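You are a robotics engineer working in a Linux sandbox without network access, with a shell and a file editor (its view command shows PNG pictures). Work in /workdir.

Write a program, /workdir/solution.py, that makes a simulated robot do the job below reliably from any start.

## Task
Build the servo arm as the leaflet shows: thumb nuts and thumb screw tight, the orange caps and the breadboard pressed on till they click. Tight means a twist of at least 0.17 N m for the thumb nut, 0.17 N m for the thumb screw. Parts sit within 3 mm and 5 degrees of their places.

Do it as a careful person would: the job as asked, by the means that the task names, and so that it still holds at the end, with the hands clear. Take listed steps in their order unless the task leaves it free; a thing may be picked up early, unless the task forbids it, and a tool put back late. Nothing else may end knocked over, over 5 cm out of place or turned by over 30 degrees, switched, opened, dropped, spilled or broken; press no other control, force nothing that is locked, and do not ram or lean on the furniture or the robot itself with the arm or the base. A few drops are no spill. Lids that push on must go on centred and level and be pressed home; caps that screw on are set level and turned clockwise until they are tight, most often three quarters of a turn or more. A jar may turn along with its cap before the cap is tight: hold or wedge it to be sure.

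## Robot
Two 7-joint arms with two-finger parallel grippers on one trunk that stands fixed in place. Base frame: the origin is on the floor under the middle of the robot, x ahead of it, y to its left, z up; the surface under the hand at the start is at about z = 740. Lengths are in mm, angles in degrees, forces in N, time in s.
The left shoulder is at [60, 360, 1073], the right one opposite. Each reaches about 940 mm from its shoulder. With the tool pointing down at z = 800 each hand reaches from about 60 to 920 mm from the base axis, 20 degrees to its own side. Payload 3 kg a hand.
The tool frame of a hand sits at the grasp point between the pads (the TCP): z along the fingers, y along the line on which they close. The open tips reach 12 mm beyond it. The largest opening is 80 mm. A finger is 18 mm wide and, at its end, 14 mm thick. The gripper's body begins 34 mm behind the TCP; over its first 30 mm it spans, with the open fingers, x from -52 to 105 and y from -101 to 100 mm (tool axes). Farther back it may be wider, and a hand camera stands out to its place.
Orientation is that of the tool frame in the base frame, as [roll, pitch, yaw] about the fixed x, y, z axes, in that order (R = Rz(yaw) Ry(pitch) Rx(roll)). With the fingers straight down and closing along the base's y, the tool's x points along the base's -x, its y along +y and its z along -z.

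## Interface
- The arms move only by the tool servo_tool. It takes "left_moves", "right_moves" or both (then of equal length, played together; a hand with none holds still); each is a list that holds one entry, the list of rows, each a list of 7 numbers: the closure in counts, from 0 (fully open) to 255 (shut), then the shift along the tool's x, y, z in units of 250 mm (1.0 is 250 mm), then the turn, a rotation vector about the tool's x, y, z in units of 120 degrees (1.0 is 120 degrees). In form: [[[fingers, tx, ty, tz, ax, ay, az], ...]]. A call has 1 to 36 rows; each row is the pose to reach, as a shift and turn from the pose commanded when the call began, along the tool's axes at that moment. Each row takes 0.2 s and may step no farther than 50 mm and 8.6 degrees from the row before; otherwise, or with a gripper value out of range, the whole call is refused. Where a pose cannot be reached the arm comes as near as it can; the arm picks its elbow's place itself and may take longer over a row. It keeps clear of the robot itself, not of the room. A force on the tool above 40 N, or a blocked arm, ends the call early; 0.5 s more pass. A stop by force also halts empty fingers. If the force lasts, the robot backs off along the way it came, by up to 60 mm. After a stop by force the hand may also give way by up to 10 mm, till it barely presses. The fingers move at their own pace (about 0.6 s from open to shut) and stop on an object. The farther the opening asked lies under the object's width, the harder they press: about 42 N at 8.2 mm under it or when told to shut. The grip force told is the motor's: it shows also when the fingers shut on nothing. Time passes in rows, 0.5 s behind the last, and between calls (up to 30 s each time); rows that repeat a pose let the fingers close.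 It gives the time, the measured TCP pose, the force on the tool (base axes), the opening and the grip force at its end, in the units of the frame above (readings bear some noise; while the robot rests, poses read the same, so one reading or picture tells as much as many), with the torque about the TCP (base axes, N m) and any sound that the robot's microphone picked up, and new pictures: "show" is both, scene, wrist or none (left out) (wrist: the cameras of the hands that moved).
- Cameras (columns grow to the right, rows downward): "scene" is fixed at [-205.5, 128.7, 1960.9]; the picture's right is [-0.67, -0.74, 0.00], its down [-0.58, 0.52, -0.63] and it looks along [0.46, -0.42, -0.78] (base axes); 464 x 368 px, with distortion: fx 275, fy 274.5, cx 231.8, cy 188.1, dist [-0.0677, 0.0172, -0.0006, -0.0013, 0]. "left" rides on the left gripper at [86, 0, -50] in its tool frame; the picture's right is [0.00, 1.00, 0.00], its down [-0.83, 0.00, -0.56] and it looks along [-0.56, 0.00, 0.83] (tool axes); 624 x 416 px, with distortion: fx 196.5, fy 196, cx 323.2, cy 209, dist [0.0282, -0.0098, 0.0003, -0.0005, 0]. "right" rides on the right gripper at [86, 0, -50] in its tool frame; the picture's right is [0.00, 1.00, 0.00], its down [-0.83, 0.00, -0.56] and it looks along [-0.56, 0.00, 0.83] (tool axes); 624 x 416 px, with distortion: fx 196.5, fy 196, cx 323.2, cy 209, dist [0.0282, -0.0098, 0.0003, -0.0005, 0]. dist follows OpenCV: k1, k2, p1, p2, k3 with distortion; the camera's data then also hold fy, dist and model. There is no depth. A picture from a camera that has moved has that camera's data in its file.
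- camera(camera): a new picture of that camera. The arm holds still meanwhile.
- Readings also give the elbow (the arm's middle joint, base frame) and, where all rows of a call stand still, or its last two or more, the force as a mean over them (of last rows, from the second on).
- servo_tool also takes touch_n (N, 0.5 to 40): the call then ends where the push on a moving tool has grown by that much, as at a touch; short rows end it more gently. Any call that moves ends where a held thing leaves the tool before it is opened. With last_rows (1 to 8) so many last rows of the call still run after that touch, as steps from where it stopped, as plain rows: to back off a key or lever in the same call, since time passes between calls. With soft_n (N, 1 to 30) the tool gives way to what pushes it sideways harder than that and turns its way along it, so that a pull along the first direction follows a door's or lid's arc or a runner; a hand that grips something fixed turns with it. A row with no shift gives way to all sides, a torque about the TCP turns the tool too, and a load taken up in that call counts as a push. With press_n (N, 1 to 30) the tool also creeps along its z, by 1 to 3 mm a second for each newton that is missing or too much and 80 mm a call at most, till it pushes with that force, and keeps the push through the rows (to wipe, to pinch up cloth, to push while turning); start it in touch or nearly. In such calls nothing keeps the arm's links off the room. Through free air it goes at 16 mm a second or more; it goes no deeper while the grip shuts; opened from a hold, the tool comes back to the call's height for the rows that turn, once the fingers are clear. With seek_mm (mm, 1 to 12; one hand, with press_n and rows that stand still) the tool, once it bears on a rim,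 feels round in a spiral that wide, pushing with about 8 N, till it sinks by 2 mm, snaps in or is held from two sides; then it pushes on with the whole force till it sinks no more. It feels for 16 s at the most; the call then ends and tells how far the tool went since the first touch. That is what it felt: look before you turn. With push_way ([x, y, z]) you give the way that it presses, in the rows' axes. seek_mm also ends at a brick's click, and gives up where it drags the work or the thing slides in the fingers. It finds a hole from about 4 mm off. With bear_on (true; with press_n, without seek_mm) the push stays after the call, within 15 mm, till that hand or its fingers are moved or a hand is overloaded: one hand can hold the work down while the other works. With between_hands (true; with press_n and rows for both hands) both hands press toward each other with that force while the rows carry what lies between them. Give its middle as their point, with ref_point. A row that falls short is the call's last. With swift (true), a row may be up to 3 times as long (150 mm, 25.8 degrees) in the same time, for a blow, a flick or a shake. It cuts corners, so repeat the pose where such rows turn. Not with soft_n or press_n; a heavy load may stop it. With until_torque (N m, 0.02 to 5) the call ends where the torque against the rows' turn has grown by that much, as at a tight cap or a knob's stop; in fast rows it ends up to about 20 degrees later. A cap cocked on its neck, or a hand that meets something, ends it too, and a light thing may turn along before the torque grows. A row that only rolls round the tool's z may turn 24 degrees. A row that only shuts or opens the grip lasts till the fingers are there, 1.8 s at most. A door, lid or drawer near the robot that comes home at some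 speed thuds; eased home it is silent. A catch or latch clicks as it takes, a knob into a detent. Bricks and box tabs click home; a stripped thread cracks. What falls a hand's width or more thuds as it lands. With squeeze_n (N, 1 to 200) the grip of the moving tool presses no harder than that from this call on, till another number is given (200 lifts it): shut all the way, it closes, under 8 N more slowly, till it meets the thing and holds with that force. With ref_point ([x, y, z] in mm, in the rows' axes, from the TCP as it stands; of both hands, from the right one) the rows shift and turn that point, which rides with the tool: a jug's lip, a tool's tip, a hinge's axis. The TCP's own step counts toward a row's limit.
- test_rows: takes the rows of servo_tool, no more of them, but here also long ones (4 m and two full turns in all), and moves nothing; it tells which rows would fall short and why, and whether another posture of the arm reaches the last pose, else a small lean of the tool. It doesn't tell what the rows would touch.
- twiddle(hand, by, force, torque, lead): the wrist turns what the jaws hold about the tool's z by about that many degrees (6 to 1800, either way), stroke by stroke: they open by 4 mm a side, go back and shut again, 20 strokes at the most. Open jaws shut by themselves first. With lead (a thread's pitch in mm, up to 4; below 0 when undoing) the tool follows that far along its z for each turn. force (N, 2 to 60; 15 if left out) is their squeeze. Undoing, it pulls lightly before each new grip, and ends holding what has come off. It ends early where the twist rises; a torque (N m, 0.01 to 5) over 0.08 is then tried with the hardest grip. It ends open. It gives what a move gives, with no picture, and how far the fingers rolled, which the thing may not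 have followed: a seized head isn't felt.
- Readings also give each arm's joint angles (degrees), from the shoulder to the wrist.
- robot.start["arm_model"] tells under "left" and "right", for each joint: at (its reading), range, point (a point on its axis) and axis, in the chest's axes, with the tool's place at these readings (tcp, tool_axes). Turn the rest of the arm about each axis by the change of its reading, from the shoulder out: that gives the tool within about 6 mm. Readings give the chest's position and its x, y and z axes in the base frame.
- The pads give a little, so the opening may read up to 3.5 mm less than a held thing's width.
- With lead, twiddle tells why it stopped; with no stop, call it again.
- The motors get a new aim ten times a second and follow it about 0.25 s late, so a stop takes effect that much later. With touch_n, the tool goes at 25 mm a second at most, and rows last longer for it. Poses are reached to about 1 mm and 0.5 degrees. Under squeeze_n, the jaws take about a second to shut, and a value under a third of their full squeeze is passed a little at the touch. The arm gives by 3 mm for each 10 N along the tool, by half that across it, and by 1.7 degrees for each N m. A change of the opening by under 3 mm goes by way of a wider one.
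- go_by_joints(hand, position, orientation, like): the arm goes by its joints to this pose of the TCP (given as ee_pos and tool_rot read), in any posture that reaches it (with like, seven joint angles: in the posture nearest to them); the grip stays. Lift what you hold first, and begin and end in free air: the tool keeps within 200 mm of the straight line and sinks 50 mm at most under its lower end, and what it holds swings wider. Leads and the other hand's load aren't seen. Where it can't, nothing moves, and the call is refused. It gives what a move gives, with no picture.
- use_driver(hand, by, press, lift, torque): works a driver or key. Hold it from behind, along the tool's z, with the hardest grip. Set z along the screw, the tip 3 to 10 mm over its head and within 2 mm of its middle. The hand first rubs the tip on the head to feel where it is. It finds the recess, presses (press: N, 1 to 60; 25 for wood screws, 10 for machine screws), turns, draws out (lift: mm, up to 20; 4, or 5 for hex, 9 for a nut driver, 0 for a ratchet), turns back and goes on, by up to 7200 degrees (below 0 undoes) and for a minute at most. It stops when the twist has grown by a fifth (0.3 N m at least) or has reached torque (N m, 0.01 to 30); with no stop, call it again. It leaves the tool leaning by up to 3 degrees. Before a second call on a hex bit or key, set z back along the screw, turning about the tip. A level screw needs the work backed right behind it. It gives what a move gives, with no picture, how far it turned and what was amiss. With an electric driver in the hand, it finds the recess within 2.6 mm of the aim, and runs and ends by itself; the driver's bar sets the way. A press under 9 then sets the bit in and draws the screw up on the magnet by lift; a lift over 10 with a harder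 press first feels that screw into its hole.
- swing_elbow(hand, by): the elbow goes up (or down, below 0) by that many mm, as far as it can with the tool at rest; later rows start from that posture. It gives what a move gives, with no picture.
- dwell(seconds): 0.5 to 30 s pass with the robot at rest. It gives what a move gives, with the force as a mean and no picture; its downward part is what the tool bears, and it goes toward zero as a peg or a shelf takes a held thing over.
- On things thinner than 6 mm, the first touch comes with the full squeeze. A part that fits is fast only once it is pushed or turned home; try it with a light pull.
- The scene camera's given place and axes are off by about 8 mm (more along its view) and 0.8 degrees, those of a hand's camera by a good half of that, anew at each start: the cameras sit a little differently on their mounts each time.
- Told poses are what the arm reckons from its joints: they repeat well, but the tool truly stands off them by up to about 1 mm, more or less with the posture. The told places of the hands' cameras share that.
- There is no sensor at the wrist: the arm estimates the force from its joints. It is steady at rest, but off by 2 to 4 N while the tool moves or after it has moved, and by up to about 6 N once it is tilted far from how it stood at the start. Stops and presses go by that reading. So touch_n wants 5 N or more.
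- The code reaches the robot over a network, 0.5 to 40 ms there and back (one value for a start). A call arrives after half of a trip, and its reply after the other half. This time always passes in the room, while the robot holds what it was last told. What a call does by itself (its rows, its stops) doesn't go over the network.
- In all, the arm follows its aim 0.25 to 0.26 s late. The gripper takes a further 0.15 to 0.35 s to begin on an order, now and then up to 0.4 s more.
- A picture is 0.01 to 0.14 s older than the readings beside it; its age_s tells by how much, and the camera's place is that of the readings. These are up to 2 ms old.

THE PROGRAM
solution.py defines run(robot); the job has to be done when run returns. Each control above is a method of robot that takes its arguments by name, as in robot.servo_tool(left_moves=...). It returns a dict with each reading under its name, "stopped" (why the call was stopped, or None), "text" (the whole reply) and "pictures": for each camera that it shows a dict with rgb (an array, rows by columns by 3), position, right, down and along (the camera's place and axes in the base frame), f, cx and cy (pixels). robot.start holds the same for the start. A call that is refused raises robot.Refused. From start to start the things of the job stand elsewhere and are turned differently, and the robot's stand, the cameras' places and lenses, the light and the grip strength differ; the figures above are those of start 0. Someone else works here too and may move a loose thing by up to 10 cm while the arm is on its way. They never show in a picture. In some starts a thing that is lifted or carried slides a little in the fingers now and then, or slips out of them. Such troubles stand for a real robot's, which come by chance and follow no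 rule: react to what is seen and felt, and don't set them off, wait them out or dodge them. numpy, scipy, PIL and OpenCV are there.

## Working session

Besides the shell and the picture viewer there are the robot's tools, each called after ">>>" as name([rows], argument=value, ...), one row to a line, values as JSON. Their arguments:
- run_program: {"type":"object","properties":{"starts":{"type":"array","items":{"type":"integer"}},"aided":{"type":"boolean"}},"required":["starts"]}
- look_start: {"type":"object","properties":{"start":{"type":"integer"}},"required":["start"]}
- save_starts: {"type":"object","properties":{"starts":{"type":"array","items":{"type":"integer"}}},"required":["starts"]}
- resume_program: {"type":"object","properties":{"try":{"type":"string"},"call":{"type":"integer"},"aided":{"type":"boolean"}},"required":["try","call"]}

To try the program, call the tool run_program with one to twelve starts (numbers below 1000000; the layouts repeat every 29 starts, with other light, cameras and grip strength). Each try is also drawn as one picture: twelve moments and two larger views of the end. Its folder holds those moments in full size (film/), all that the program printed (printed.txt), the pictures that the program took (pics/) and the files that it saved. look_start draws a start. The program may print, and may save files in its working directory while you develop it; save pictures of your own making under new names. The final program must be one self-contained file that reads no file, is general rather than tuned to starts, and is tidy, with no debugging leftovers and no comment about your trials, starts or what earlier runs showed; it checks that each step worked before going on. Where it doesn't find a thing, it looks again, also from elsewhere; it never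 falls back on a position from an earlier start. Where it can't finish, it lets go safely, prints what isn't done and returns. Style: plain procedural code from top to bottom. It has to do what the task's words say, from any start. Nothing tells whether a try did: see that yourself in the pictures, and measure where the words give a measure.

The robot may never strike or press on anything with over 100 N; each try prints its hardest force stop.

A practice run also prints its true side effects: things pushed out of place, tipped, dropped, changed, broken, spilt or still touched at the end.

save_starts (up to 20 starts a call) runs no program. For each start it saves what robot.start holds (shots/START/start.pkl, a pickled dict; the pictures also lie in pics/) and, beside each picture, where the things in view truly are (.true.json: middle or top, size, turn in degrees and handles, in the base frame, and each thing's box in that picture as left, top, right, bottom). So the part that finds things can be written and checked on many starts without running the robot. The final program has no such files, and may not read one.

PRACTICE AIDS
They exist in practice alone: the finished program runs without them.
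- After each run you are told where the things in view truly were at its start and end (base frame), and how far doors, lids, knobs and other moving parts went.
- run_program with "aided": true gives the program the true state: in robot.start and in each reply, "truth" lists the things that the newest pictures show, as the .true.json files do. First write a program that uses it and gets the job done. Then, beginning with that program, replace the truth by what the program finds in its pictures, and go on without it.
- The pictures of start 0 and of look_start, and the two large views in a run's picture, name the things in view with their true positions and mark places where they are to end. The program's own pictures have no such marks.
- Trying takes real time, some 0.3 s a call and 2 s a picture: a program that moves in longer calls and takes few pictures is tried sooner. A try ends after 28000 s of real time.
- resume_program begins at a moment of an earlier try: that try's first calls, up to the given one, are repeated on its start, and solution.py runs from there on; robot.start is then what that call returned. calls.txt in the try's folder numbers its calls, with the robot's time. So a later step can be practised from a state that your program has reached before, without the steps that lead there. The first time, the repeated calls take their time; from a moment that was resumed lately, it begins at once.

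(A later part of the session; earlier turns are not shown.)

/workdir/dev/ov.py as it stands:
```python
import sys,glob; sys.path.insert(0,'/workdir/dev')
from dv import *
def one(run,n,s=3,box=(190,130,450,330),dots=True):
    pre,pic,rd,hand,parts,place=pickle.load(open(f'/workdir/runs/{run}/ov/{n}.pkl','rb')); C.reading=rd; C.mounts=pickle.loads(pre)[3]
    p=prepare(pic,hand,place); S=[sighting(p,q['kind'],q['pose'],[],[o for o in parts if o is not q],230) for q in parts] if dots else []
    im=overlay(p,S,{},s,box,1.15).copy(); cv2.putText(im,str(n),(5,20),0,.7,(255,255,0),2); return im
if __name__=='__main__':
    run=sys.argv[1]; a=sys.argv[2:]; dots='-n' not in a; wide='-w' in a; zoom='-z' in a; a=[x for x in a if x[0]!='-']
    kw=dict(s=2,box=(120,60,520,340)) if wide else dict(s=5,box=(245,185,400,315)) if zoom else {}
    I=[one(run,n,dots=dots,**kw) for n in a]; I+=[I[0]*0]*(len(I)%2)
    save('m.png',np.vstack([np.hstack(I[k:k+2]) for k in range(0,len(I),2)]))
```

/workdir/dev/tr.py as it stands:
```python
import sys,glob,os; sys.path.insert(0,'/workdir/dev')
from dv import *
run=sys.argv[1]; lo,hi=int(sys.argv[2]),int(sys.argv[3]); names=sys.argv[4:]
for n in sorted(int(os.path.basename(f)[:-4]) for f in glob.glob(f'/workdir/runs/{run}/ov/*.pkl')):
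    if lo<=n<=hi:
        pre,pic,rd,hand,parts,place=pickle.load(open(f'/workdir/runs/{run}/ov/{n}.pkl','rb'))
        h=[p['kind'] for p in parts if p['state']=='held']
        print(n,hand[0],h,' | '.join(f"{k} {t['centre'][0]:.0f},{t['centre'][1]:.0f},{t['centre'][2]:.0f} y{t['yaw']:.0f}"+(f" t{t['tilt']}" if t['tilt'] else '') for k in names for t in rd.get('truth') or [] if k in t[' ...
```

View /workdir/runs/023_start1/film.png

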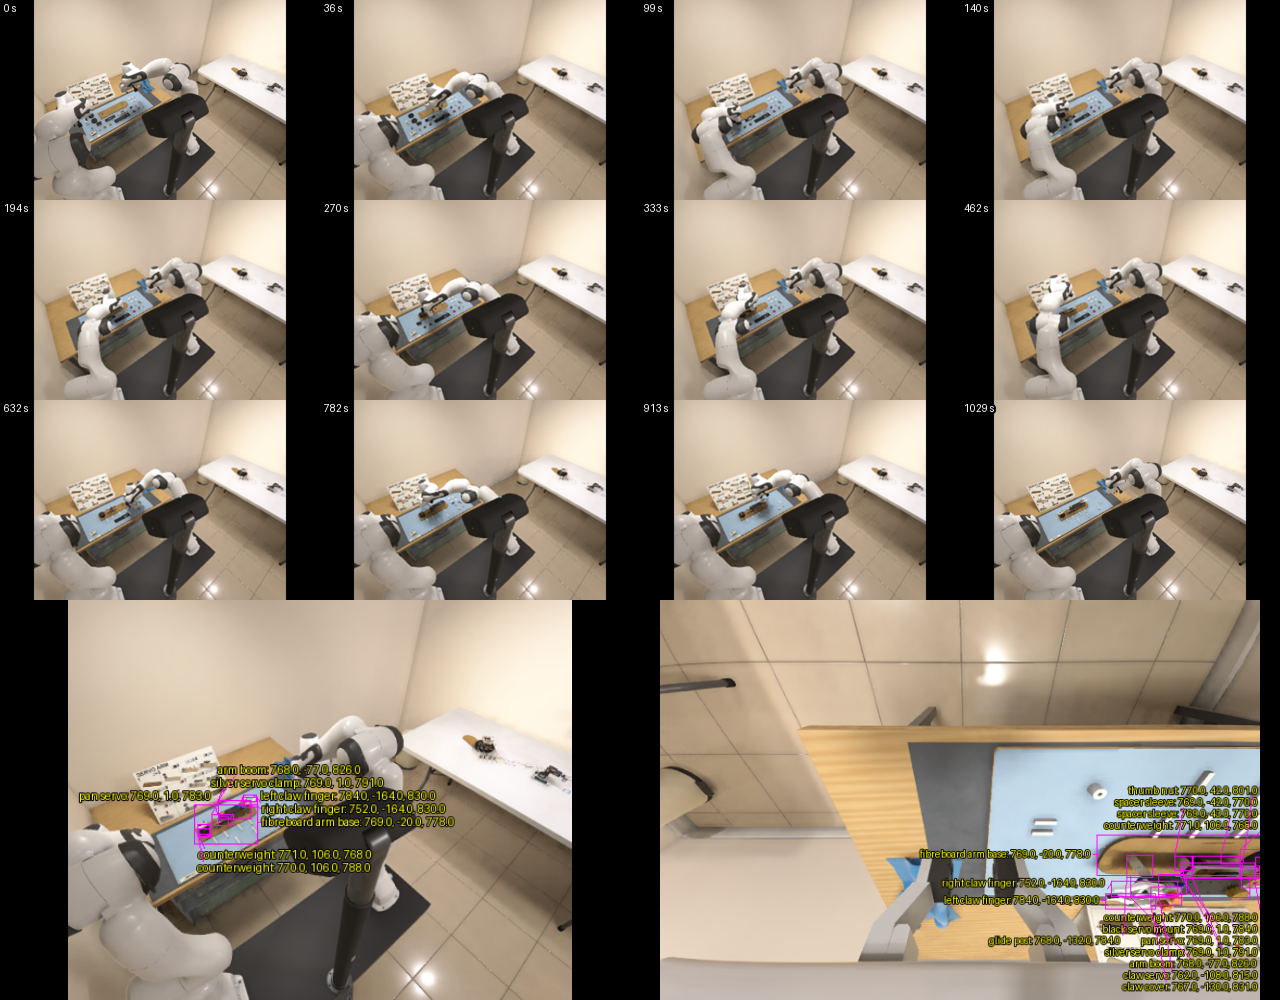

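```bash
cd /workdir/dev; python ov.py 023_start1 533 551 563 573 596 644; for s in 1 2 4; do echo start $s; python tr.py 023_start$s 480 700 finger boom "arm base" cover; done
```

```text
start 1
482 r [] finger 829,-274,756 y-90 | finger 768,-274,756 y-90 | boom 769,-78,826 y-90 | arm base 769,-20,778 y-91 | cover 696,-307,759 y-90
485 r [] finger 829,-274,756 y-90 | finger 768,-274,756 y-90 | boom 769,-78,826 y-90 | arm base 769,-20,778 y-91 | cover 696,-307,759 y-90
494 r ['claw servo'] finger 829,-274,756 y-90 | finger 768,-274,756 y-90 | boom 769,-78,826 y-90 | arm base 769,-20,778 y-91
496 r ['claw servo'] finger 829,-274,756 y-90 | finger 768,-274,756 y-90 | boom 769,-78,826 y-90 | arm base 769,-20,778 y-91
502 r [] finger 829,-274,756 y-90 | finger 768,-274,756 y-90 | boom 768,-78,826 y-91 | arm base 769,-20,778 y-91
505 r [] finger 829,-274,756 y-90 | finger 768,-274,756 y-90 | boom 768,-78,826 y-91 | arm base 769,-20,778 y-91 | cover 696,-307,759 y-90
516 r ['right claw finger'] finger 829,-274,756 y-90 | finger 757,-165,879 y-90 t3 | boom 768,-78,826 y-91 | arm base 769,-20,778 y-91
518 r ['right claw finger'] finger 829,-274,756 y-90 | finger 756,-165,857 y-90 t2 | boom 768,-78,826 y-91 | arm base 769,-20,778 y-91
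526 r ['right claw finger'] finger 829,-274,756 y-90 | finger 757,-165,856 y-91 t2 | boom 768,-78,826 y-90 | arm base 769,-20,778 y-91
533 r [] finger 829,-274,756 y-90 | finger 753,-165,830 y-95 | boom 769,-78,826 y-90 | arm base 769,-20,778 y-91
536 r [] finger 829,-274,756 y-90 | finger 753,-165,830 y-95 | boom 769,-78,826 y-90 | arm base 769,-20,778 y-91 | cover 696,-307,759 y-90
543 r ['left claw finger'] finger 781,-166,878 y-90 t1 | finger 753,-165,830 y-95 | boom 769,-78,826 y-90 | arm base 769,-20,778 y-91 | cover 696,-307,759 y-90
545 r ['left claw finger'] finger 780,-165,857 y-90 t1 | finger 753,-165,830 y-95 | boom 769,-78,826 y-90 | arm base 769,-20,778 y-91 | cover 696,-307,759 y-90
551 r [] finger 781,-165,830 y-90 | finger 754,-165,830 y-95 | boom 769,-78,826 y-90 | arm base 769,-20,778 y-91 | cover 696,-307,759 y-90
554 r [] finger 781,-165,830 y-90 | finger 754,-165,830 y-95 | boom 769,-78,826 y-90 | arm base 769,-20,778 y-91 | cover 696,-307,759 y-90
561 r ['cover'] finger 781,-165,830 y-90 | finger 754,-165,830 y-95 | boom 769,-78,826 y-90 | arm base 769,-20,778 y-91 | cover 768,-130,874 y-90
563 r ['cover'] finger 781,-165,830 y-90 | finger 754,-165,830 y-95 | boom 769,-78,826 y-90 | arm base 769,-20,778 y-91 | cover 769,-131,852 y-90 t1
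573 r [] finger 781,-166,830 y-90 | finger 754,-165,830 y-95 | boom 769,-78,826 y-90 | arm base 769,-20,778 y-91 | cover 769,-132,831 y-90
576 r [] finger 781,-166,830 y-90 | finger 754,-165,830 y-95 | boom 769,-78,826 y-90 | arm base 769,-20,778 y-91
586 r ['cap'] finger 781,-166,830 y-90 | finger 754,-165,830 y-95 | boom 769,-78,826 y-90 | arm base 769,-20,778 y-91 | cover 769,-132,831 y-90
588 r ['cap'] finger 781,-166,830 y-90 | finger 754,-165,830 y-95 | boom 769,-78,826 y-90 | arm base 769,-20,778 y-91 | cover 769,-132,831 y-90
596 r [] finger 784,-165,830 y-82 | finger 751,-165,830 y-96 | boom 768,-78,826 y-91 | arm base 769,-20,778 y-91 | cover 767,-131,831 y-89
599 r [] finger 784,-165,830 y-82 | finger 751,-165,830 y-96 | boom 768,-78,826 y-91 | arm base 769,-20,778 y-91
606 r ['cap'] finger 784,-165,830 y-82 | finger 751,-165,830 y-96 | boom 768,-78,826 y-91 | arm base 769,-20,778 y-91 | cover 767,-131,831 y-89
608 r ['cap'] finger 784,-165,830 y-82 | finger 751,-165,830 y-96 | boom 768,-78,826 y-91 | arm base 769,-20,778 y-91 | cover 767,-131,831 y-89
618 r ['cap'] finger 784,-165,830 y-82 | finger 751,-165,830 y-96 | boom 768,-78,826 y-91 | arm base 769,-20,778 y-91 | cover 767,-131,831 y-89
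628 r ['cap'] finger 784,-165,830 y-82 | finger 751,-165,830 y-96 | boom 768,-78,826 y-91 | arm base 769,-20,778 y-91 | cover 767,-131,831 y-89
634 r ['cap'] finger 785,-165,830 y-81 | finger 751,-165,830 y-95 | boom 768,-78,826 y-91 | arm base 769,-20,778 y-91 | cover 767,-131,831 y-89
644 r [] finger 784,-164,830 y-82 | finger 752,-164,830 y-95 | boom 768,-78,826 y-91 | arm base 769,-20,778 y-91 | cover 767,-130,831 y-90
649 l [] finger 784,-164,830 y-82 | finger 752,-164,830 y-95 | boom 768,-78,826 y-91 | arm base 769,-20,778 y-91 | cover 767,-130,831 y-90
661 l ['breadboard'] finger 784,-164,830 y-82 | finger 752,-164,830 y-95 | boom 768,-78,826 y-91 | arm base 769,-20,778 y-91 | cover 767,-130,831 y-90
663 l ['breadboard'] finger 784,-164,830 y-82 | finger 752,-164,830 y-95 | boom 768,-78,826 y-91 | arm base 769,-20,778 y-91 | cover 767,-130,831 y-90
673 l [] finger 784,-164,830 y-82 | finger 752,-164,830 y-95 | boom 768,-77,826 y-91 | arm base 769,-20,778 y-91 | cover 767,-130,831 y-90
start 2
487 r ['boom'] finger 767,-272,756 y-90 | boom 771,-80,861 y-91 | arm base 770,-21,778 y-91 | cover 694,-305,759 y-90
489 r ['boom'] finger 767,-272,756 y-90 | boom 769,-79,839 y-90 | arm base 770,-21,778 y-91 | cover 694,-305,759 y-90
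497 r [] finger 767,-272,756 y-90 | boom 770,-80,826 y-91 | arm base 770,-21,778 y-91 | cover 694,-305,759 y-90
501 r [] finger 828,-272,756 y-90 | finger 767,-272,756 y-90 | boom 770,-80,826 y-91 | arm base 770,-21,778 y-91 | cover 694,-305,759 y-90
510 r ['thumb screw'] finger 828,-272,756 y-90 | finger 767,-272,756 y-90 | boom 770,-80,826 y-91 | arm base 770,-21,778 y-91 | cover 694,-305,759 y-90
512 r ['thumb screw'] finger 828,-272,756 y-90 | finger 767,-272,756 y-90 | boom 770,-80,826 y-91 | arm base 770,-21,778 y-91 | cover 694,-305,759 y-90
552 r [] finger 828,-272,756 y-90 | finger 767,-272,756 y-90 | boom 771,-81,826 y-90 | arm base 770,-22,778 y-91 | cover 694,-305,759 y-90
555 r [] finger 828,-272,756 y-90 | finger 767,-272,756 y-90 | boom 771,-81,826 y-90 | arm base 770,-22,778 y-91 | cover 694,-305,759 y-90
563 r ['claw servo'] finger 828,-272,756 y-90 | finger 767,-272,756 y-90 | boom 771,-81,826 y-90 | arm base 770,-22,778 y-91 | cover 694,-305,759 y-90
565 r ['claw servo'] finger 828,-272,756 y-90 | finger 767,-272,756 y-90 | boom 771,-81,826 y-90 | arm base 770,-22,778 y-91 | cover 694,-305,759 y-90
571 r [] finger 828,-272,756 y-90 | finger 767,-272,756 y-90 | boom 771,-81,826 y-90 | arm base 770,-22,778 y-91 | cover 694,-305,759 y-90
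574 r [] finger 828,-272,756 y-90 | finger 767,-272,756 y-90 | boom 771,-81,826 y-90 | arm base 770,-22,778 y-91 | cover 694,-305,759 y-90
583 r ['right claw finger'] finger 828,-272,756 y-90 | finger 758,-168,879 y-90 t1 | boom 771,-81,826 y-90 | arm base 770,-22,778 y-91 | cover 694,-305,759 y-90
585 r ['right claw finger'] finger 828,-272,756 y-90 | finger 758,-168,857 y-90 t1 | boom 771,-81,826 y-90 | arm base 770,-22,778 y-91 | cover 694,-305,759 y-90
591 r [] finger 828,-272,756 y-90 | finger 757,-168,830 y-91 | boom 771,-81,826 y-90 | arm base 770,-22,778 y-91 | cover 694,-305,759 y-90
594 r [] finger 828,-272,756 y-90 | finger 757,-168,830 y-91 | boom 771,-81,826 y-90 | arm base 770,-22,778 y-91 | cover 694,-305,759 y-90
602 r ['left claw finger'] finger 782,-170,879 y-91 | finger 757,-168,830 y-91 | boom 771,-81,826 y-90 | arm base 770,-22,778 y-91 | cover 694,-305,759 y-90
604 r ['left claw finger'] finger 781,-169,857 y-91 | finger 757,-168,830 y-91 | boom 771,-81,826 y-90 | arm base 770,-22,778 y-91 | cover 694,-305,759 y-90
613 r [] finger 780,-169,830 y-94 | finger 756,-169,830 y-94 | boom 771,-82,826 y-91 | arm base 770,-22,778 y-91 | cover 694,-305,759 y-90
616 r [] finger 756,-169,830 y-94 | boom 771,-82,826 y-91 | arm base 770,-22,778 y-91 | cover 694,-305,759 y-90
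623 r ['cover'] finger 780,-169,830 y-94 | finger 756,-169,830 y-94 | boom 771,-82,826 y-91 | arm base 770,-22,778 y-91 | cover 769,-133,874 y-91 t2
625 r ['cover'] finger 780,-169,830 y-94 | finger 756,-169,830 y-94 | boom 771,-82,826 y-91 | arm base 770,-22,778 y-91 | cover 771,-134,852 y-92
635 r [] finger 781,-169,830 y-94 | finger 756,-168,830 y-94 | boom 771,-81,826 y-91 | arm base 770,-22,778 y-91 | cover 770,-135,831 y-92
638 r [] finger 756,-168,830 y-94 | boom 771,-81,826 y-91 | arm base 770,-22,778 y-91 | cover 770,-135,831 y-92
648 r ['cap'] finger 781,-169,830 y-94 | finger 756,-168,830 y-94 | boom 771,-81,826 y-91 | arm base 770,-22,778 y-91 | cover 770,-135,831 y-92
650 r ['cap'] finger 781,-169,830 y-94 | finger 756,-168,830 y-94 | boom 771,-81,826 y-91 | arm base 770,-22,778 y-91 | cover 770,-135,831 y-92
658 r ['cap'] finger 780,-169,830 y-94 | finger 756,-169,830 y-94 | boom 771,-82,826 y-91 | arm base 770,-22,778 y-91 | cover 770,-135,831 y-92
668 r [] finger 779,-169,830 y-94 | finger 754,-168,830 y-94 | boom 770,-82,826 y-91 | arm base 770,-22,778 y-91 | cover 769,-134,831 y-92
671 r [] finger 754,-168,830 y-94 | boom 770,-82,826 y-91 | arm base 770,-22,778 y-91 | cover 769,-134,831 y-92
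682 r ['cap'] finger 779,-169,830 y-94 | finger 754,-168,830 y-94 | boom 770,-82,826 y-91 | arm base 770,-22,778 y-91 | cover 769,-134,831 y-92
684 r ['cap'] finger 779,-169,830 y-94 | finger 754,-168,830 y-94 | boom 770,-82,826 y-91 | arm base 770,-22,778 y-91 | cover 769,-134,831 y-92
694 r ['cap'] finger 777,-169,830 y-95 | finger 753,-168,830 y-95 | boom 769,-82,826 y-92 | arm base 770,-22,778 y-91 | cover 768,-134,831 y-93
start 4
488 r [] finger 827,-263,756 y-90 | finger 766,-263,756 y-90 | boom 768,-80,826 y-91 | arm base 767,-21,778 y-91 | cover 694,-297,759 y-90
491 r [] finger 827,-263,756 y-90 | finger 766,-263,756 y-90 | boom 768,-80,826 y-91 | arm base 767,-21,778 y-91 | cover 694,-297,759 y-90
499 r ['claw servo'] finger 827,-263,756 y-90 | finger 766,-263,756 y-90 | boom 768,-80,826 y-91 | arm base 767,-21,778 y-91 | cover 694,-297,759 y-90
501 r ['claw servo'] finger 827,-263,756 y-90 | finger 766,-263,756 y-90 | boom 768,-80,826 y-91 | arm base 767,-21,778 y-91 | cover 694,-297,759 y-90
507 r [] finger 827,-263,756 y-90 | finger 766,-263,756 y-90 | boom 768,-80,826 y-91 | arm base 767,-21,778 y-91 | cover 694,-297,759 y-90
510 r [] finger 827,-263,756 y-90 | finger 766,-263,756 y-90 | boom 768,-80,826 y-91 | arm base 767,-21,778 y-91 | cover 694,-297,759 y-90
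519 r ['right claw finger'] finger 827,-263,756 y-90 | finger 754,-167,879 y-90 t2 | boom 768,-80,826 y-91 | arm base 767,-21,778 y-91 | cover 694,-297,759 y-90
521 r ['right claw finger'] finger 827,-263,756 y-90 | finger 754,-167,856 y-91 t1 | boom 768,-80,826 y-91 | arm base 767,-21,778 y-91 | cover 694,-297,759 y-90
531 r [] finger 827,-263,756 y-90 | finger 755,-167,830 y-89 | boom 768,-80,826 y-91 | arm base 767,-21,778 y-91 | cover 694,-297,759 y-90
534 r [] finger 827,-263,756 y-90 | finger 755,-167,830 y-89 | boom 768,-80,826 y-91 | arm base 767,-21,778 y-91 | cover 694,-297,759 y-90
541 r ['left claw finger'] finger 779,-167,879 y-91 | finger 755,-167,830 y-89 | boom 768,-80,826 y-91 | arm base 767,-21,778 y-91 | cover 694,-297,759 y-90
543 r ['left claw finger'] finger 779,-167,856 y-90 | finger 755,-167,830 y-89 | boom 768,-80,826 y-91 | arm base 767,-21,778 y-91 | cover 694,-297,759 y-90
552 r [] finger 779,-167,830 y-90 | finger 752,-167,830 y-94 | boom 767,-80,826 y-91 | arm base 767,-21,778 y-91 | cover 694,-297,759 y-90
555 r [] finger 779,-167,830 y-90 | finger 752,-167,830 y-94 | boom 767,-80,826 y-91 | arm base 767,-21,778 y-91 | cover 694,-297,759 y-90
566 r ['cover'] finger 779,-167,830 y-90 | finger 752,-167,830 y-94 | boom 767,-80,826 y-91 | arm base 767,-21,778 y-91 | cover 767,-133,873 y-89
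568 r ['cover'] finger 779,-167,830 y-90 | finger 752,-167,830 y-94 | boom 767,-80,826 y-91 | arm base 767,-21,778 y-91 | cover 768,-132,851 y-90
574 r [] finger 779,-167,830 y-90 | finger 752,-167,830 y-94 | boom 768,-80,826 y-91 | arm base 767,-21,778 y-91 | cover 767,-133,831 y-91
577 r [] finger 779,-167,830 y-90 | finger 752,-167,830 y-94 | boom 768,-80,826 y-91 | arm base 767,-21,778 y-91 | cover 767,-133,831 y-91
588 r ['cap'] finger 779,-167,830 y-90 | finger 752,-167,830 y-94 | boom 768,-80,826 y-91 | arm base 767,-21,778 y-91 | cover 767,-133,831 y-91
590 r ['cap'] finger 779,-167,830 y-90 | finger 752,-167,830 y-94 | boom 768,-80,826 y-91 | arm base 767,-21,778 y-91 | cover 767,-133,831 y-91
596 r ['cap'] finger 778,-168,830 y-90 | finger 751,-168,830 y-94 | boom 767,-81,826 y-90 | arm base 767,-21,778 y-91 | cover 766,-134,831 y-90
606 r ['cap'] finger 778,-168,830 y-91 | finger 751,-168,830 y-94 | boom 767,-81,826 y-91 | arm base 767,-21,778 y-91 | cover 766,-134,831 y-91
614 r [] finger 779,-168,830 y-90 | finger 752,-168,830 y-94 | boom 767,-81,826 y-90 | arm base 767,-21,778 y-91 | cover 767,-133,831 y-91
617 r [] finger 779,-168,830 y-90 | finger 752,-168,830 y-94 | boom 767,-81,826 y-90 | arm base 767,-21,778 y-91 | cover 767,-133,831 y-91
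624 r ['cap'] finger 779,-168,830 y-90 | finger 752,-168,830 y-94 | boom 767,-81,826 y-90 | arm base 767,-21,778 y-91 | cover 767,-133,831 y-91
626 r ['cap'] finger 779,-168,830 y-90 | finger 752,-168,830 y-94 | boom 767,-81,826 y-90 | arm base 767,-21,778 y-91 | cover 767,-133,831 y-91
636 r ['cap'] finger 779,-168,830 y-90 | finger 752,-168,830 y-94 | boom 767,-81,826 y-91 | arm base 767,-21,778 y-91 | cover 767,-133,831 y-90
646 r ['cap'] finger 779,-168,830 y-90 | finger 751,-168,830 y-94 | boom 767,-81,826 y-91 | arm base 767,-21,778 y-91 | cover 767,-133,831 y-90
656 r ['cap'] finger 779,-168,830 y-89 | finger 752,-167,830 y-94 | boom 767,-81,826 y-90 | arm base 767,-21,778 y-91 | cover 767,-133,831 y-90
```

View /workdir/view/m.png

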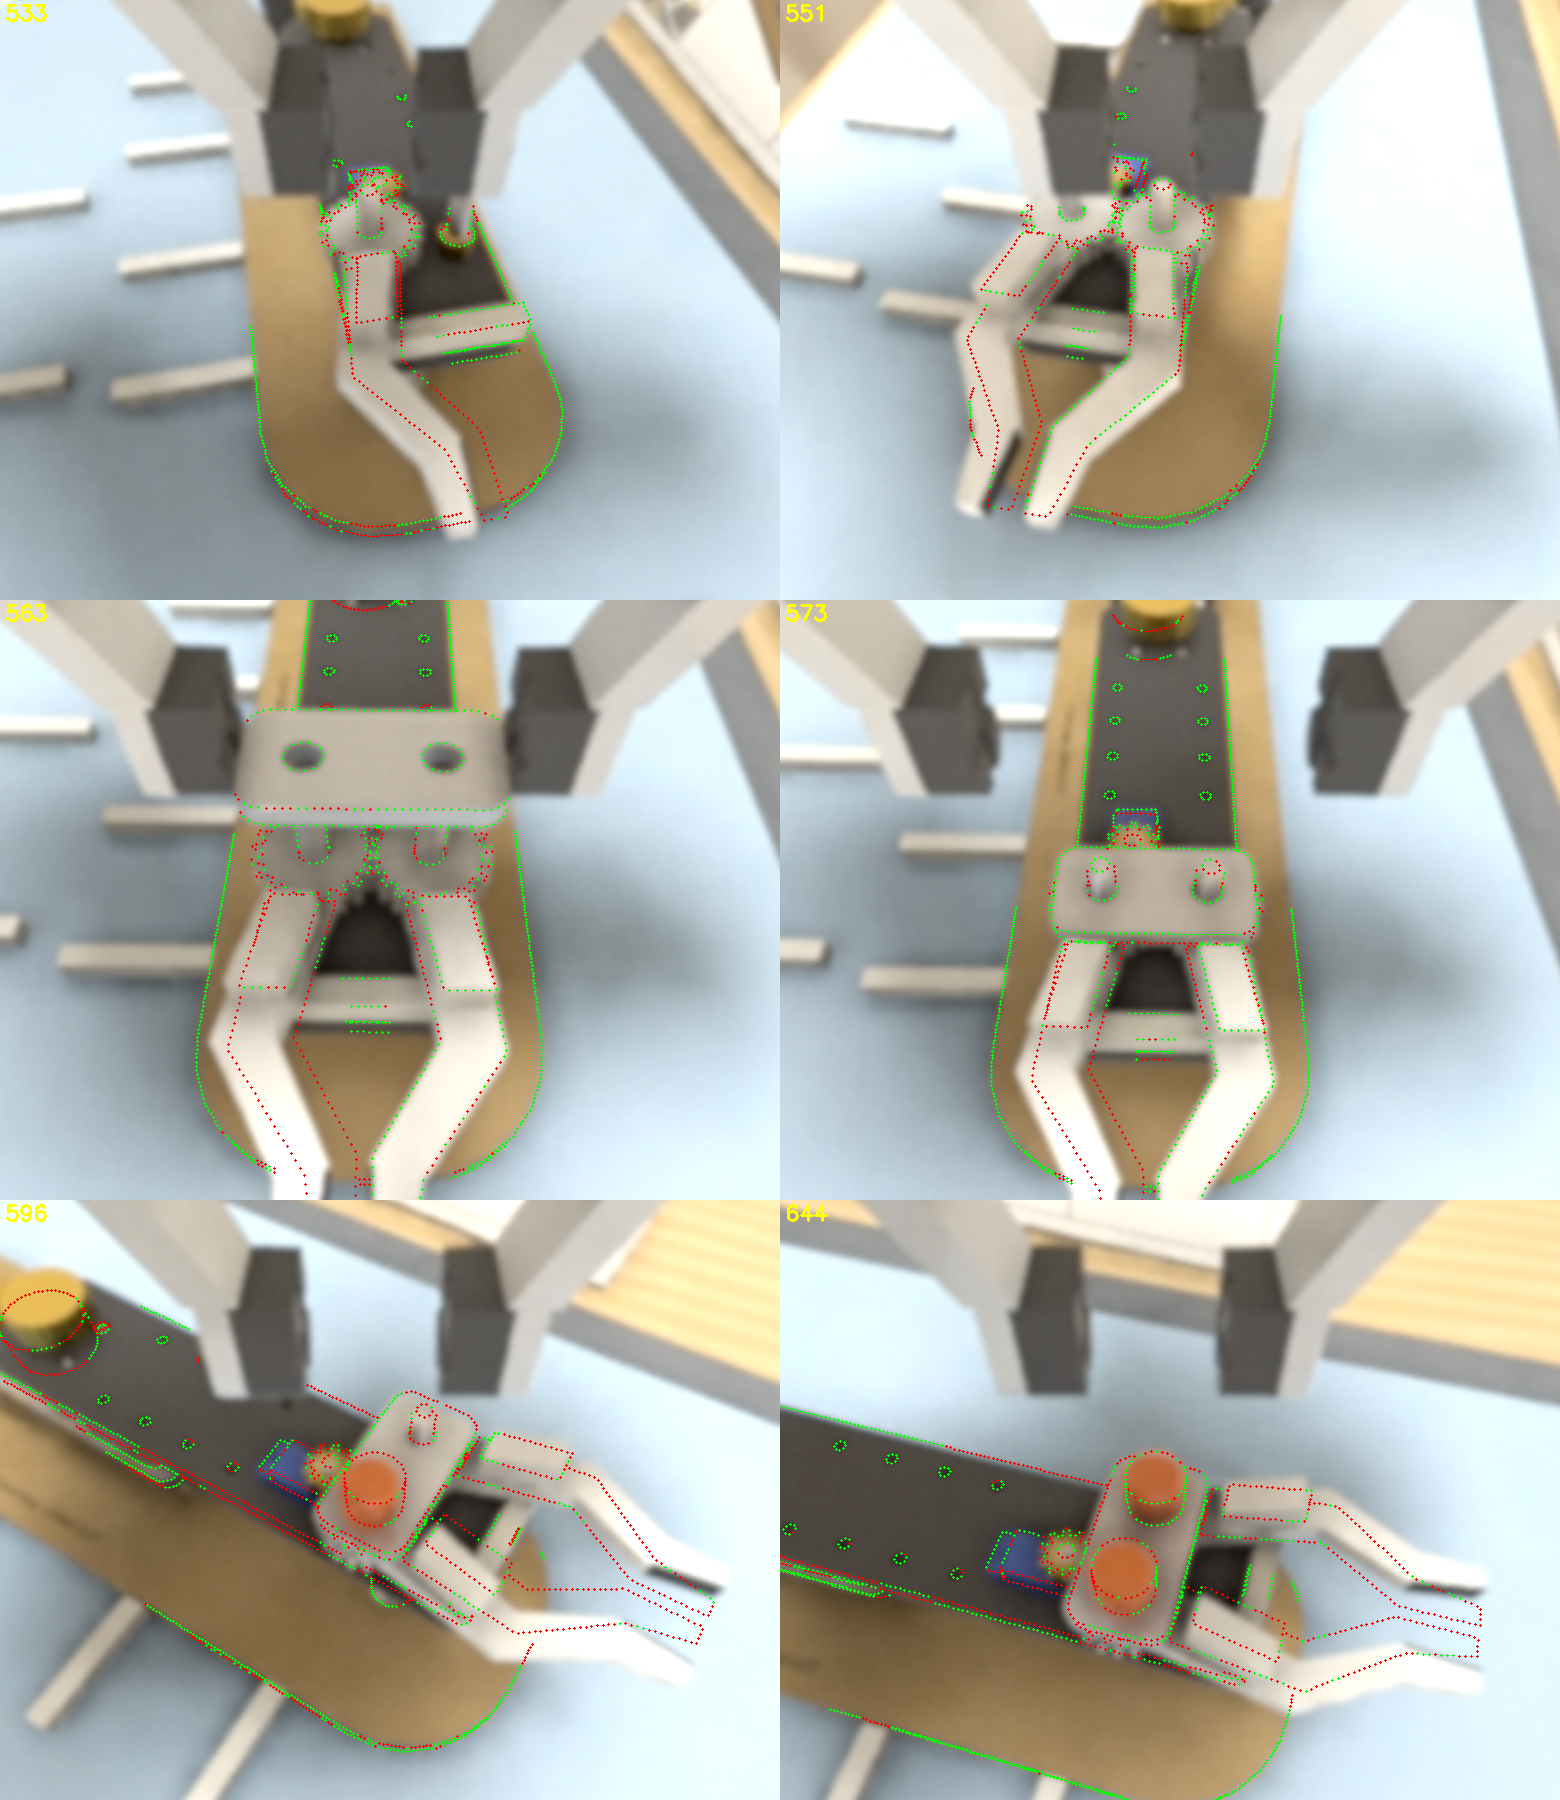

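View /workdir/view/leaf1.png

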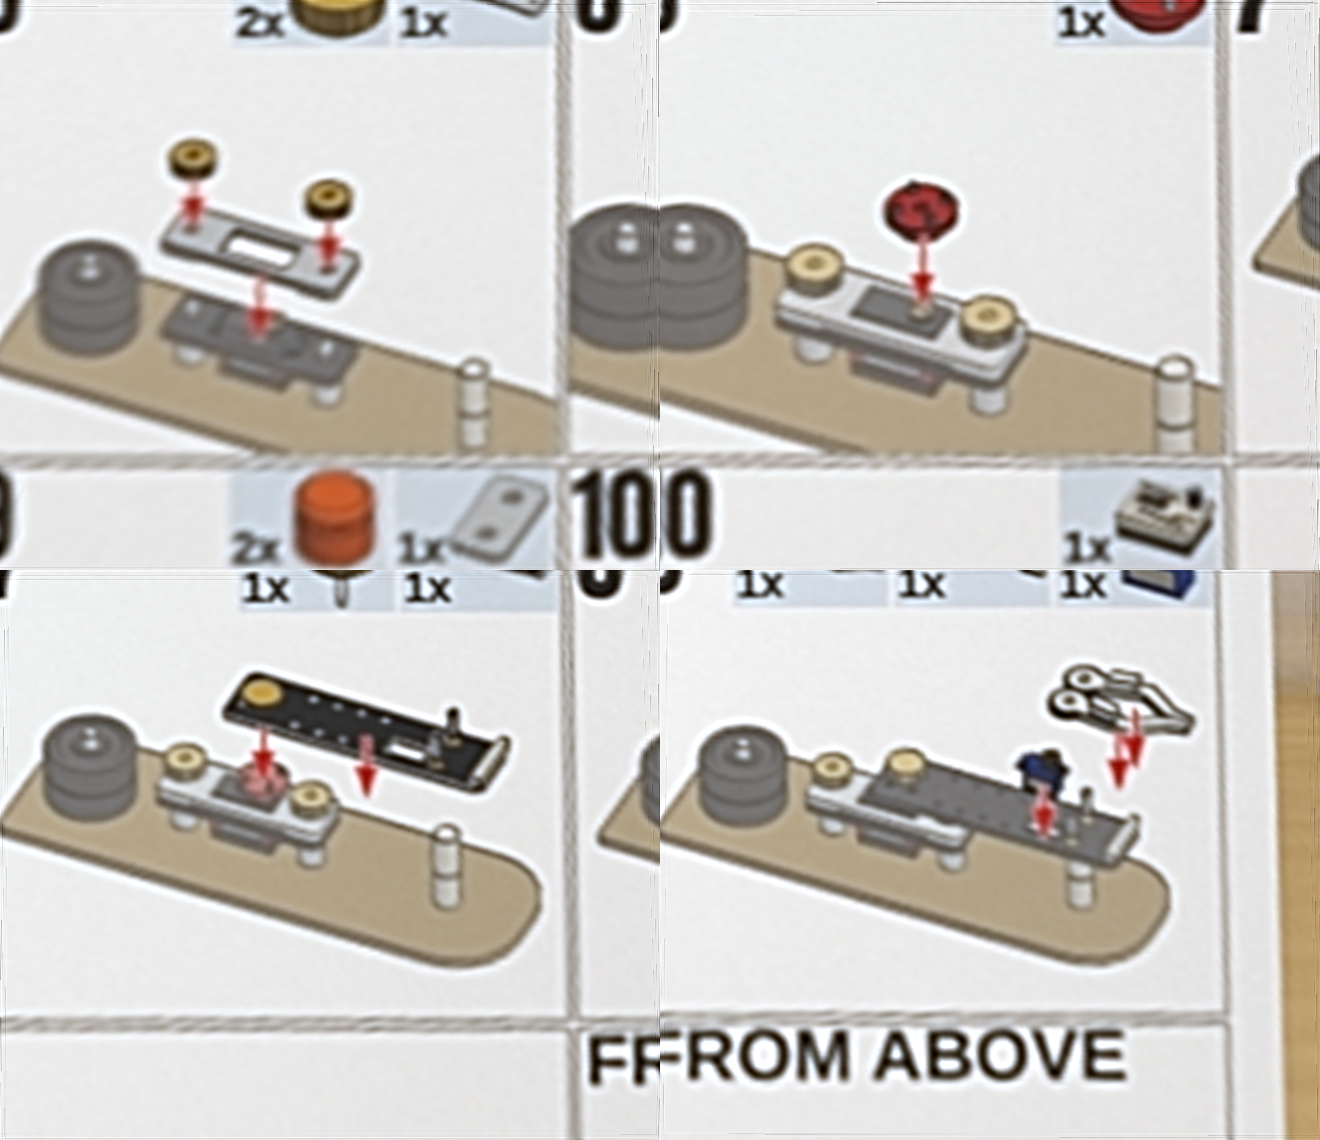

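```bash
cd /workdir/runs/023_start1; sed -n 532,586p log.txt | cut -c1-230; tail -30 ../023_start3/log.txt | cut -c1-250
```

```text
=== claw servo call 502 t 809 real 1595
  REL base [768.2 -19.9 748.2] -90.6 boom [57.8 1.1 61.9 0.3]; clamp [-20.5 -0.4 37.9 -0.6]; mount [-20.8 0.0 32.9 0.2]; counte [-125.2 -0.3 29.0 -0.0]; counte [-125.0 -0.1 9.0 0.0]; pan se [-20.6 -0.2 11.9 0.2]; horn [-10.7 0.1 5
  503 move      r n4 [764.5 -268.1 866.5] y79 e[-0.9 -0.2 -0.2] 0.4 F[0.6 -1.0 -1.1] Tz-0.16 w79.7/0.0 t811 1.8s 
  504 move      r n3 [764.5 -268.1 817.0] y79 e[0.7 -0.2 0.5] 0.3 F[-0.3 0.4 0.0] Tz-0.18 w79.7/0.1 t812 1.2s 
  LOOK 505 dz0.23 mat748.2 base:89; SUB right claw finger 0.57 d[0.4 -0.1 -0.0]; T-right[0.2 1.0 -0.8]-0 1.8s
  506 move      r n5 [764.5 -268.5 795.2] y79 e[-0.2 0.5 0.3] 0.5 F[0.1 0.0 -0.3] Tz-0.11 w14.3/0.0 t815 1.9s 
  507 move      r n6 [764.5 -268.5 770.2] y79 e[0.4 -1.0 0.3] 0.4 F[0.0 0.5 -0.6] Tz-0.24 w14.3/0.0 t816 1.8s {'touch_n': 10}
  508 move      r n2 [764.5 -268.5 767.2] y79 e[-0.1 0.6 -0.4] 0.2 F[-0.1 2.0 -0.7] Tz-0.26 w14.3/0.0 t817 0.8s 
  509 pick      r n1 [764.4 -268.3 767.1] y79 e[-0.1 0.5 -0.4] 0.2 F[0.6 1.4 -1.5] Tz-0.26 w14.3/0.2 t818 0.8s 
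  510 pick      r n1 [764.4 -268.3 767.0] y79 e[0.3 -0.6 0.9] 0.4 F[1.0 0.0 -0.8] Tz-0.34 w14.3/0.0 t819 0.8s 
  511 pick      r n1 [764.5 -268.6 767.4] y79 e[-0.6 0.0 -0.6] 0.3 F[0.4 -0.6 -0.8] Tz-0.21 w14.3/0.0 t819 0.9s 
  512 pick      r n1 [764.3 -268.5 767.1] y79 e[0.9 0.1 -0.4] 0.2 F[0.4 0.2 -2.0] Tz-0.26 w14.3/0.0 t820 0.9s 
  513 pick      r n4 [765.2 -268.4 766.7] y79 e[-0.6 0.2 1.5] 0.5 F[-0.8 0.3 0.1] Tz-0.28 w7.8/33.5 t822 2.9s 
  514 move      r n7 [764.6 -268.2 890.8] y79 e[0.5 0.4 -0.4] 0.4 F[-1.2 -0.1 -2.2] Tz-0.06 w7.8/33.6 t824 3.5s 
  515 move      r n4 [752.9 -159.8 890.8] y79 e[-0.2 -0.9 -0.5] 0.3 F[-0.5 -0.3 -0.1] Tz-0.35 w7.8/34.2 t825 2.8s 
  LOOK 516 dz-0.09 mat748.1 SUB base 0.71 d[-0.3 -0.2 -0.0]; boom:78; HELD right claw finger 0.70 d[-0.0 -0.2 1.3] r[-0.3 -0.0 0.3]; T-base[-1.1 0.3 -0.7]1; T-right[-0.5 0.6 -0.9]0 tilt3 2.5s
  517 move      r n3 [752.4 -159.5 867.4] y79 e[0.6 -0.2 0.8] 0.2 F[-0.1 0.0 -0.8] Tz-0.26 w7.8/34.3 t827 2.2s 
  LOOK 518 dz0.11 mat748.2 SUB base 0.75 d[-0.0 0.4 -0.0]; boom:79; HELD right claw finger 0.76 d[-0.0 -0.0 0.0] r[-0.1 -0.1 0.1]; T-base[-0.6 0.3 -0.6]1; T-right[0.7 0.4 -0.5]-0 tilt2 2.4s
  519 move      r n2 [752.7 -159.4 861.5] y78 e[-0.7 0.5 -0.5] 0.3 F[-0.3 -0.1 -0.4] Tz-0.23 w7.8/33.7 t829 1.5s 
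  520 insert    r n1 [752.5 -159.3 861.3] y78 e[0.1 -0.5 -0.2] 0.4 F[0.3 -1.4 -0.4] Tz-0.18 w7.8/34.1 t830 1.2s 
  521 insert    r n1 [752.7 -159.5 861.4] y78 e[-0.2 -0.2 0.9] 0.2 F[-1.9 -0.8 0.1] Tz-0.18 w7.8/33.9 t830 1.1s 
  522 insert    r n1 [752.6 -159.5 861.7] y78 e[-0.0 0.1 -0.6] 0.2 F[-0.6 -1.0 0.0] Tz-0.14 w7.8/33.9 t831 1.1s 
  523 move      r n4 [752.6 -159.4 856.5] y78 e[1.3 0.1 3.2] 0.7 F[0.2 -2.2 2.7] Tz-0.11 w7.8/33.7 t833 3.6s 
  524 move      r n1 [753.9 -159.3 865.5] y79 e[-1.1 -0.3 -2.9] 0.3 F[-1.7 0.3 -1.1] Tz-0.29 w7.8/34.1 t833 1.4s 
  525 move      r n1 [752.7 -159.4 867.5] y78 e[0.3 -0.1 -0.4] 0.4 F[-1.2 -1.3 -1.5] Tz-0.42 w7.8/34.6 t834 0.7s 
  LOOK 526 dz-0.08 mat748.1 SUB base 0.76 d[0.0 -0.2 -0.1]; boom:79; HELD right claw finger 0.77 d[-0.0 -0.0 -0.0] r[0.0 -0.0 0.1]; T-base[-0.9 0.3 -0.7]0; T-right[-0.4 0.7 -0.5]0 tilt2 1.9s
  527 move      r n2 [752.2 -159.3 861.4] y78 e[0.1 0.7 0.2] 0.1 F[-0.7 -0.2 0.0] Tz-0.30 w7.8/33.7 t836 1.5s 
  528 insert    r n1 [752.2 -159.1 861.5] y78 e[0.1 -0.2 0.2] 0.1 F[0.0 -0.5 -0.9] Tz-0.28 w7.8/34.3 t837 0.9s 
  529 move      r n5 [752.3 -159.3 856.4] y78 e[-0.2 0.1 -0.4] 0.0 F[0.2 -0.5 0.2] Tz-0.20 w7.8/33.3 t838 3.7s 
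  530 move      r n4 [752.1 -159.2 839.1] y78 e[0.1 0.0 2.8] 0.1 F[-0.7 -1.4 5.9] Tz-0.25 w7.8/33.6 t840 4.2s {'touch_n': 10}
  531 let_go    r n3 [752.2 -159.2 841.9] y78 e[-0.1 0.1 0.2] 0.1 F[-1.3 -0.1 1.0] Tz-0.22 w13.6/0.1 t842 4.9s 
  532 move      r n6 [752.1 -159.1 882.1] y78 e[-0.2 -0.9 -2.9] 0.0 F[0.7 -0.5 0.2] Tz-0.27 w13.6/0.1 t843 1.1s 
  LOOK 533 dz0.17 mat748.3 SUB base 0.65 d[0.3 0.0 -0.0]; boom:69; SUB right claw finger 0.30 d[0.2 -0.1 -0.0]; claw :39; T-base[-0.9 -0.0 -0.5]0; T-right[2.9 0.4 -0.6]4 1.9s
=== right claw finger call 533 t 844 real 1655
  REL base [768.1 -20.0 748.5] -90.5 boom [57.8 1.1 61.9 0.0]; clamp [-20.5 -0.4 37.9 -0.6]; mount [-20.8 0.0 32.9 0.2]; counte [-125.2 -0.3 29.0 -0.0]; counte [-125.0 -0.1 9.0 0.0]; pan se [-20.6 -0.2 11.9 0.2]; right  [145.7 -12
  534 move      r n4 [831.7 -268.3 866.9] y100 e[0.4 0.9 0.7] 0.4 F[-0.9 -0.3 0.7] Tz-0.15 w80.0/0.2 t846 1.5s 
  535 move      r n3 [831.7 -268.3 817.3] y100 e[1.0 0.1 0.2] 0.3 F[0.1 0.4 -0.8] Tz-0.19 w80.0/0.0 t847 0.8s 
  LOOK 536 dz0.20 mat748.5 base:74; SUB left claw finger 0.63 d[0.2 0.6 0.1]; T-left [-0.4 1.0 -0.5]-0 1.6s
  537 move      r n5 [832.4 -268.5 795.5] y101 e[-0.4 -0.1 -0.3] 0.5 F[-0.1 0.6 -1.1] Tz-0.11 w14.3/0.1 t849 1.6s 
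  538 move      r n5 [832.4 -268.5 770.5] y101 e[-0.1 -0.0 0.1] 0.2 F[-0.6 1.2 0.4] Tz0.02 w14.3/0.1 t851 1.4s {'touch_n': 10}
  539 move      r n2 [832.4 -268.5 767.5] y101 e[0.2 -0.2 0.0] 0.5 F[-0.2 0.2 -1.5] Tz-0.14 w14.3/0.0 t852 0.8s 
  540 pick      r n4 [832.6 -268.7 767.5] y101 e[0.0 0.0 0.0] 0.0 F[-0.8 0.4 -2.8] Tz-0.17 w7.8/34.1 t854 2.0s 
  541 move      r n7 [832.6 -268.7 890.1] y101 e[-0.2 -0.6 0.7] 0.3 F[-1.4 0.1 1.0] Tz-0.23 w7.8/33.8 t856 3.2s 
  542 move      r n4 [784.1 -160.8 890.1] y100 e[0.3 -1.1 -0.8] 0.3 F[-0.7 -1.1 0.1] Tz-0.04 w7.8/34.1 t857 1.9s 
  LOOK 543 dz-0.01 mat748.5 SUB base 0.78 d[-0.6 -0.4 0.1]; boom:77; right:14; HELD left claw finger 0.60 d[0.4 -0.1 0.2] r[-0.2 -0.4 -0.1]; T-base[-0.8 0.4 -0.3]1; T-left [-0.5 1.0 -0.6]-0 tilt1 2.5s
  544 move      r n3 [784.1 -160.4 867.9] y101 e[-0.6 0.3 0.7] 0.2 F[0.0 -0.3 -0.3] Tz0.03 w7.8/34.2 t859 2.0s 
  LOOK 545 dz0.01 mat748.5 SUB base 0.76 d[0.2 -0.3 0.1]; boom:70; right:20; HELD left claw finger 0.74 d[0.1 -0.1 0.1] r[-0.2 0.0 -0.0]; T-base[-1.1 0.1 -0.3]1; T-left [-0.5 1.1 -0.6]-0 tilt1 2.3s
  546 move      r n2 [784.2 -160.7 861.8] y101 e[0.0 0.1 -0.5] 0.4 F[0.1 -0.3 1.5] Tz0.07 w7.8/34.3 t861 1.9s 
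  547 move      r n4 [784.2 -160.6 856.8] y100 e[0.3 0.1 0.8] 0.0 F[-0.4 0.5 0.7] Tz0.04 w7.8/34.1 t862 3.4s 
  548 move      r n4 [784.5 -160.5 839.5] y100 e[0.2 -0.4 1.7] 0.2 F[-1.0 -0.9 4.0] Tz-0.02 w7.8/33.5 t864 5.4s {'touch_n': 10}
  549 let_go    r n3 [784.7 -160.9 841.2] y101 e[0.3 0.1 -2.0] 0.0 F[-0.8 -1.2 -0.6] Tz-0.07 w13.6/0.1 t865 3.6s 
  550 move      r n6 [785.0 -160.8 879.2] y101 e[-0.5 0.6 -0.5] 0.0 F[-0.3 0.8 -1.0] Tz-0.23 w13.6/0.0 t867 2.3s 
  LOOK 551 dz0.08 mat748.6 SUB base 0.80 d[-0.0 0.2 -0.1]; boom:70; right:19; SUB left claw finger 0.50 d[0.1 -0.0 -0.1]; ?cover:37; claw :43; T-base[-0.9 0.1 -0.2]1; T-left [-0.8 0.3 -0.4]-0 2.2s
=== left claw finger call 551 t 868 real 1695
  REL base [768.1 -19.9 748.8] -90.4 boom [57.8 1.0 61.9 0.2]; clamp [-20.5 -0.4 37.9 -0.6]; mount [-20.8 0.0 32.9 0.2]; counte [-125.2 -0.3 29.0 -0.0]; counte [-125.0 -0.1 9.0 0.0]; pan se [-20.6 -0.2 11.9 0.2]; right  [145.7 -11
  155 move      r n5 [655.8 201.1 821.5] y15 e[-0.3 -0.5 0.2] 0.2 F[-0.2 0.6 1.1] Tz0.25 w24.3/0.1 t245 1.6s 
  156 move      r n6 [655.8 201.1 796.5] y15 e[0.1 -0.0 -0.6] 0.4 F[-0.4 0.2 2.0] Tz0.13 w24.3/0.1 t247 1.3s {'touch_n': 10}
  157 move      r n2 [655.8 201.1 793.5] y15 e[-0.1 0.1 0.2] 0.4 F[-2.1 0.0 1.4] Tz0.16 w24.3/0.2 t248 0.7s 
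  158 pick      r n4 [655.7 201.2 793.7] y15 e[0.0 0.0 0.1] 0.0 F[-2.2 0.1 1.1] Tz0.02 w15.2/39.9 t249 2.0s 
  159 move      r n4 [655.7 201.2 865.1] y15 e[0.4 0.1 -0.3] 0.0 F[-0.6 0.8 0.4] Tz0.02 w15.2/40.0 t251 1.8s 
  160 move      r n12 [770.1 -132.0 865.1] y15 e[-0.0 0.9 -0.7] 0.1 F[-2.2 -0.4 1.7] Tz0.06 w15.2/40.3 t254 5.0s 
  161 move      r n1 [770.1 -132.0 851.8] y15 e[-0.0 -0.9 -0.2] 0.1 F[-0.2 0.2 2.5] Tz0.20 w15.2/39.8 t254 1.3s 
  LOOK 162 dz0.08 mat747.9 SUB base 0.65 d[0.2 -0.4 0.1]; HELD glide post 0.75 d[-0.0 0.4 -0.0] r[0.2 -0.0 -0.0]; sleev:86; T-base[-0.2 -0.5 -0.9]-0; T-glide[0.2 -0.8 -0.5]0 2.2s
  163 move      r n3 [769.9 -132.3 829.9] y15 e[0.1 -0.5 -0.0] 0.1 F[-0.3 0.0 1.3] Tz0.22 w15.2/39.5 t257 2.1s 
  LOOK 164 dz0.09 mat748.0 SUB base 0.67 d[-0.1 -0.1 0.0]; HELD glide post 0.78 d[-0.0 -0.0 -0.0] r[-0.1 0.0 0.0]; sleev:86; T-base[-0.3 -0.4 -0.8]-0; T-glide[1.0 -0.7 -1.1]0 2.1s
  165 move      r n2 [769.8 -132.2 824.0] y15 e[-0.1 -0.2 -0.9] 0.1 F[-1.1 0.8 1.5] Tz0.20 w15.2/40.0 t259 1.4s 
  166 insert    r n1 [769.8 -132.3 823.7] y15 e[-0.1 -0.1 0.6] 0.1 F[-1.2 0.5 1.7] Tz0.18 w15.2/39.7 t260 0.8s 
  167 move      r n5 [769.7 -132.4 819.0] y15 e[0.7 0.8 0.2] 0.0 F[-0.6 -0.4 1.9] Tz0.01 w15.2/39.8 t261 2.2s 
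  168 move      r n4 [770.4 -131.6 801.2] y15 e[-0.1 0.0 1.8] 0.1 F[-0.7 -1.3 4.3] Tz0.33 w15.2/40.1 t262 1.8s {'touch_n': 10}
  169 let_go    r n3 [770.3 -131.6 803.0] y15 e[-0.6 -0.2 -1.7] 0.0 F[-1.0 0.5 1.2] Tz0.08 w23.9/0.1 t264 1.7s 
  170 move      r n6 [769.7 -131.8 841.3] y15 e[0.4 -0.1 0.1] 0.0 F[-1.1 -0.9 0.1] Tz0.15 w23.9/0.1 t266 1.1s 
  LOOK 171 dz0.10 mat748.1 SUB base 0.66 d[-0.1 0.1 -0.0]; SUB glide post 0.82 d[-0.4 -0.0 -0.0]; sleev:87; T-base[-0.2 -0.2 -0.7]-0; T-glide[-0.1 -0.9 -0.2]0 2.0s
=== glide post call 171 t 267 real 401
  REL base [772.8 -20.2 748.3] -91.5 counte [-125.4 0.6 29.0 -0.0]; counte [-125.0 -0.5 9.0 -0.0]; glide  [111.8 -0.0 9.0 -0.0]; sleeve [22.2 0.6 9.0 0.0]; sleeve [-62.1 0.4 9.0 0.0]
FAILED Traceback (most recent call last):
  File "/workdir/dev/hs.py", line 98, in steps
    K[0]=k; C.carry_out(STEPS[k]); ckpt(STEPS[k]['kind'],k=k+1); rel()
            ~~~~~~~~~~~^^^^^^^^^^
  File "/workdir/dev/core.py", line 1175, in carry_out
    if try_step(step):
       ~~~~~~~~^^^^^^
  File "/workdir/dev/core.py", line 1153, in try_step
    raise Trouble('cannot get at the ' + kind)
core.Trouble: cannot get at the mount
```

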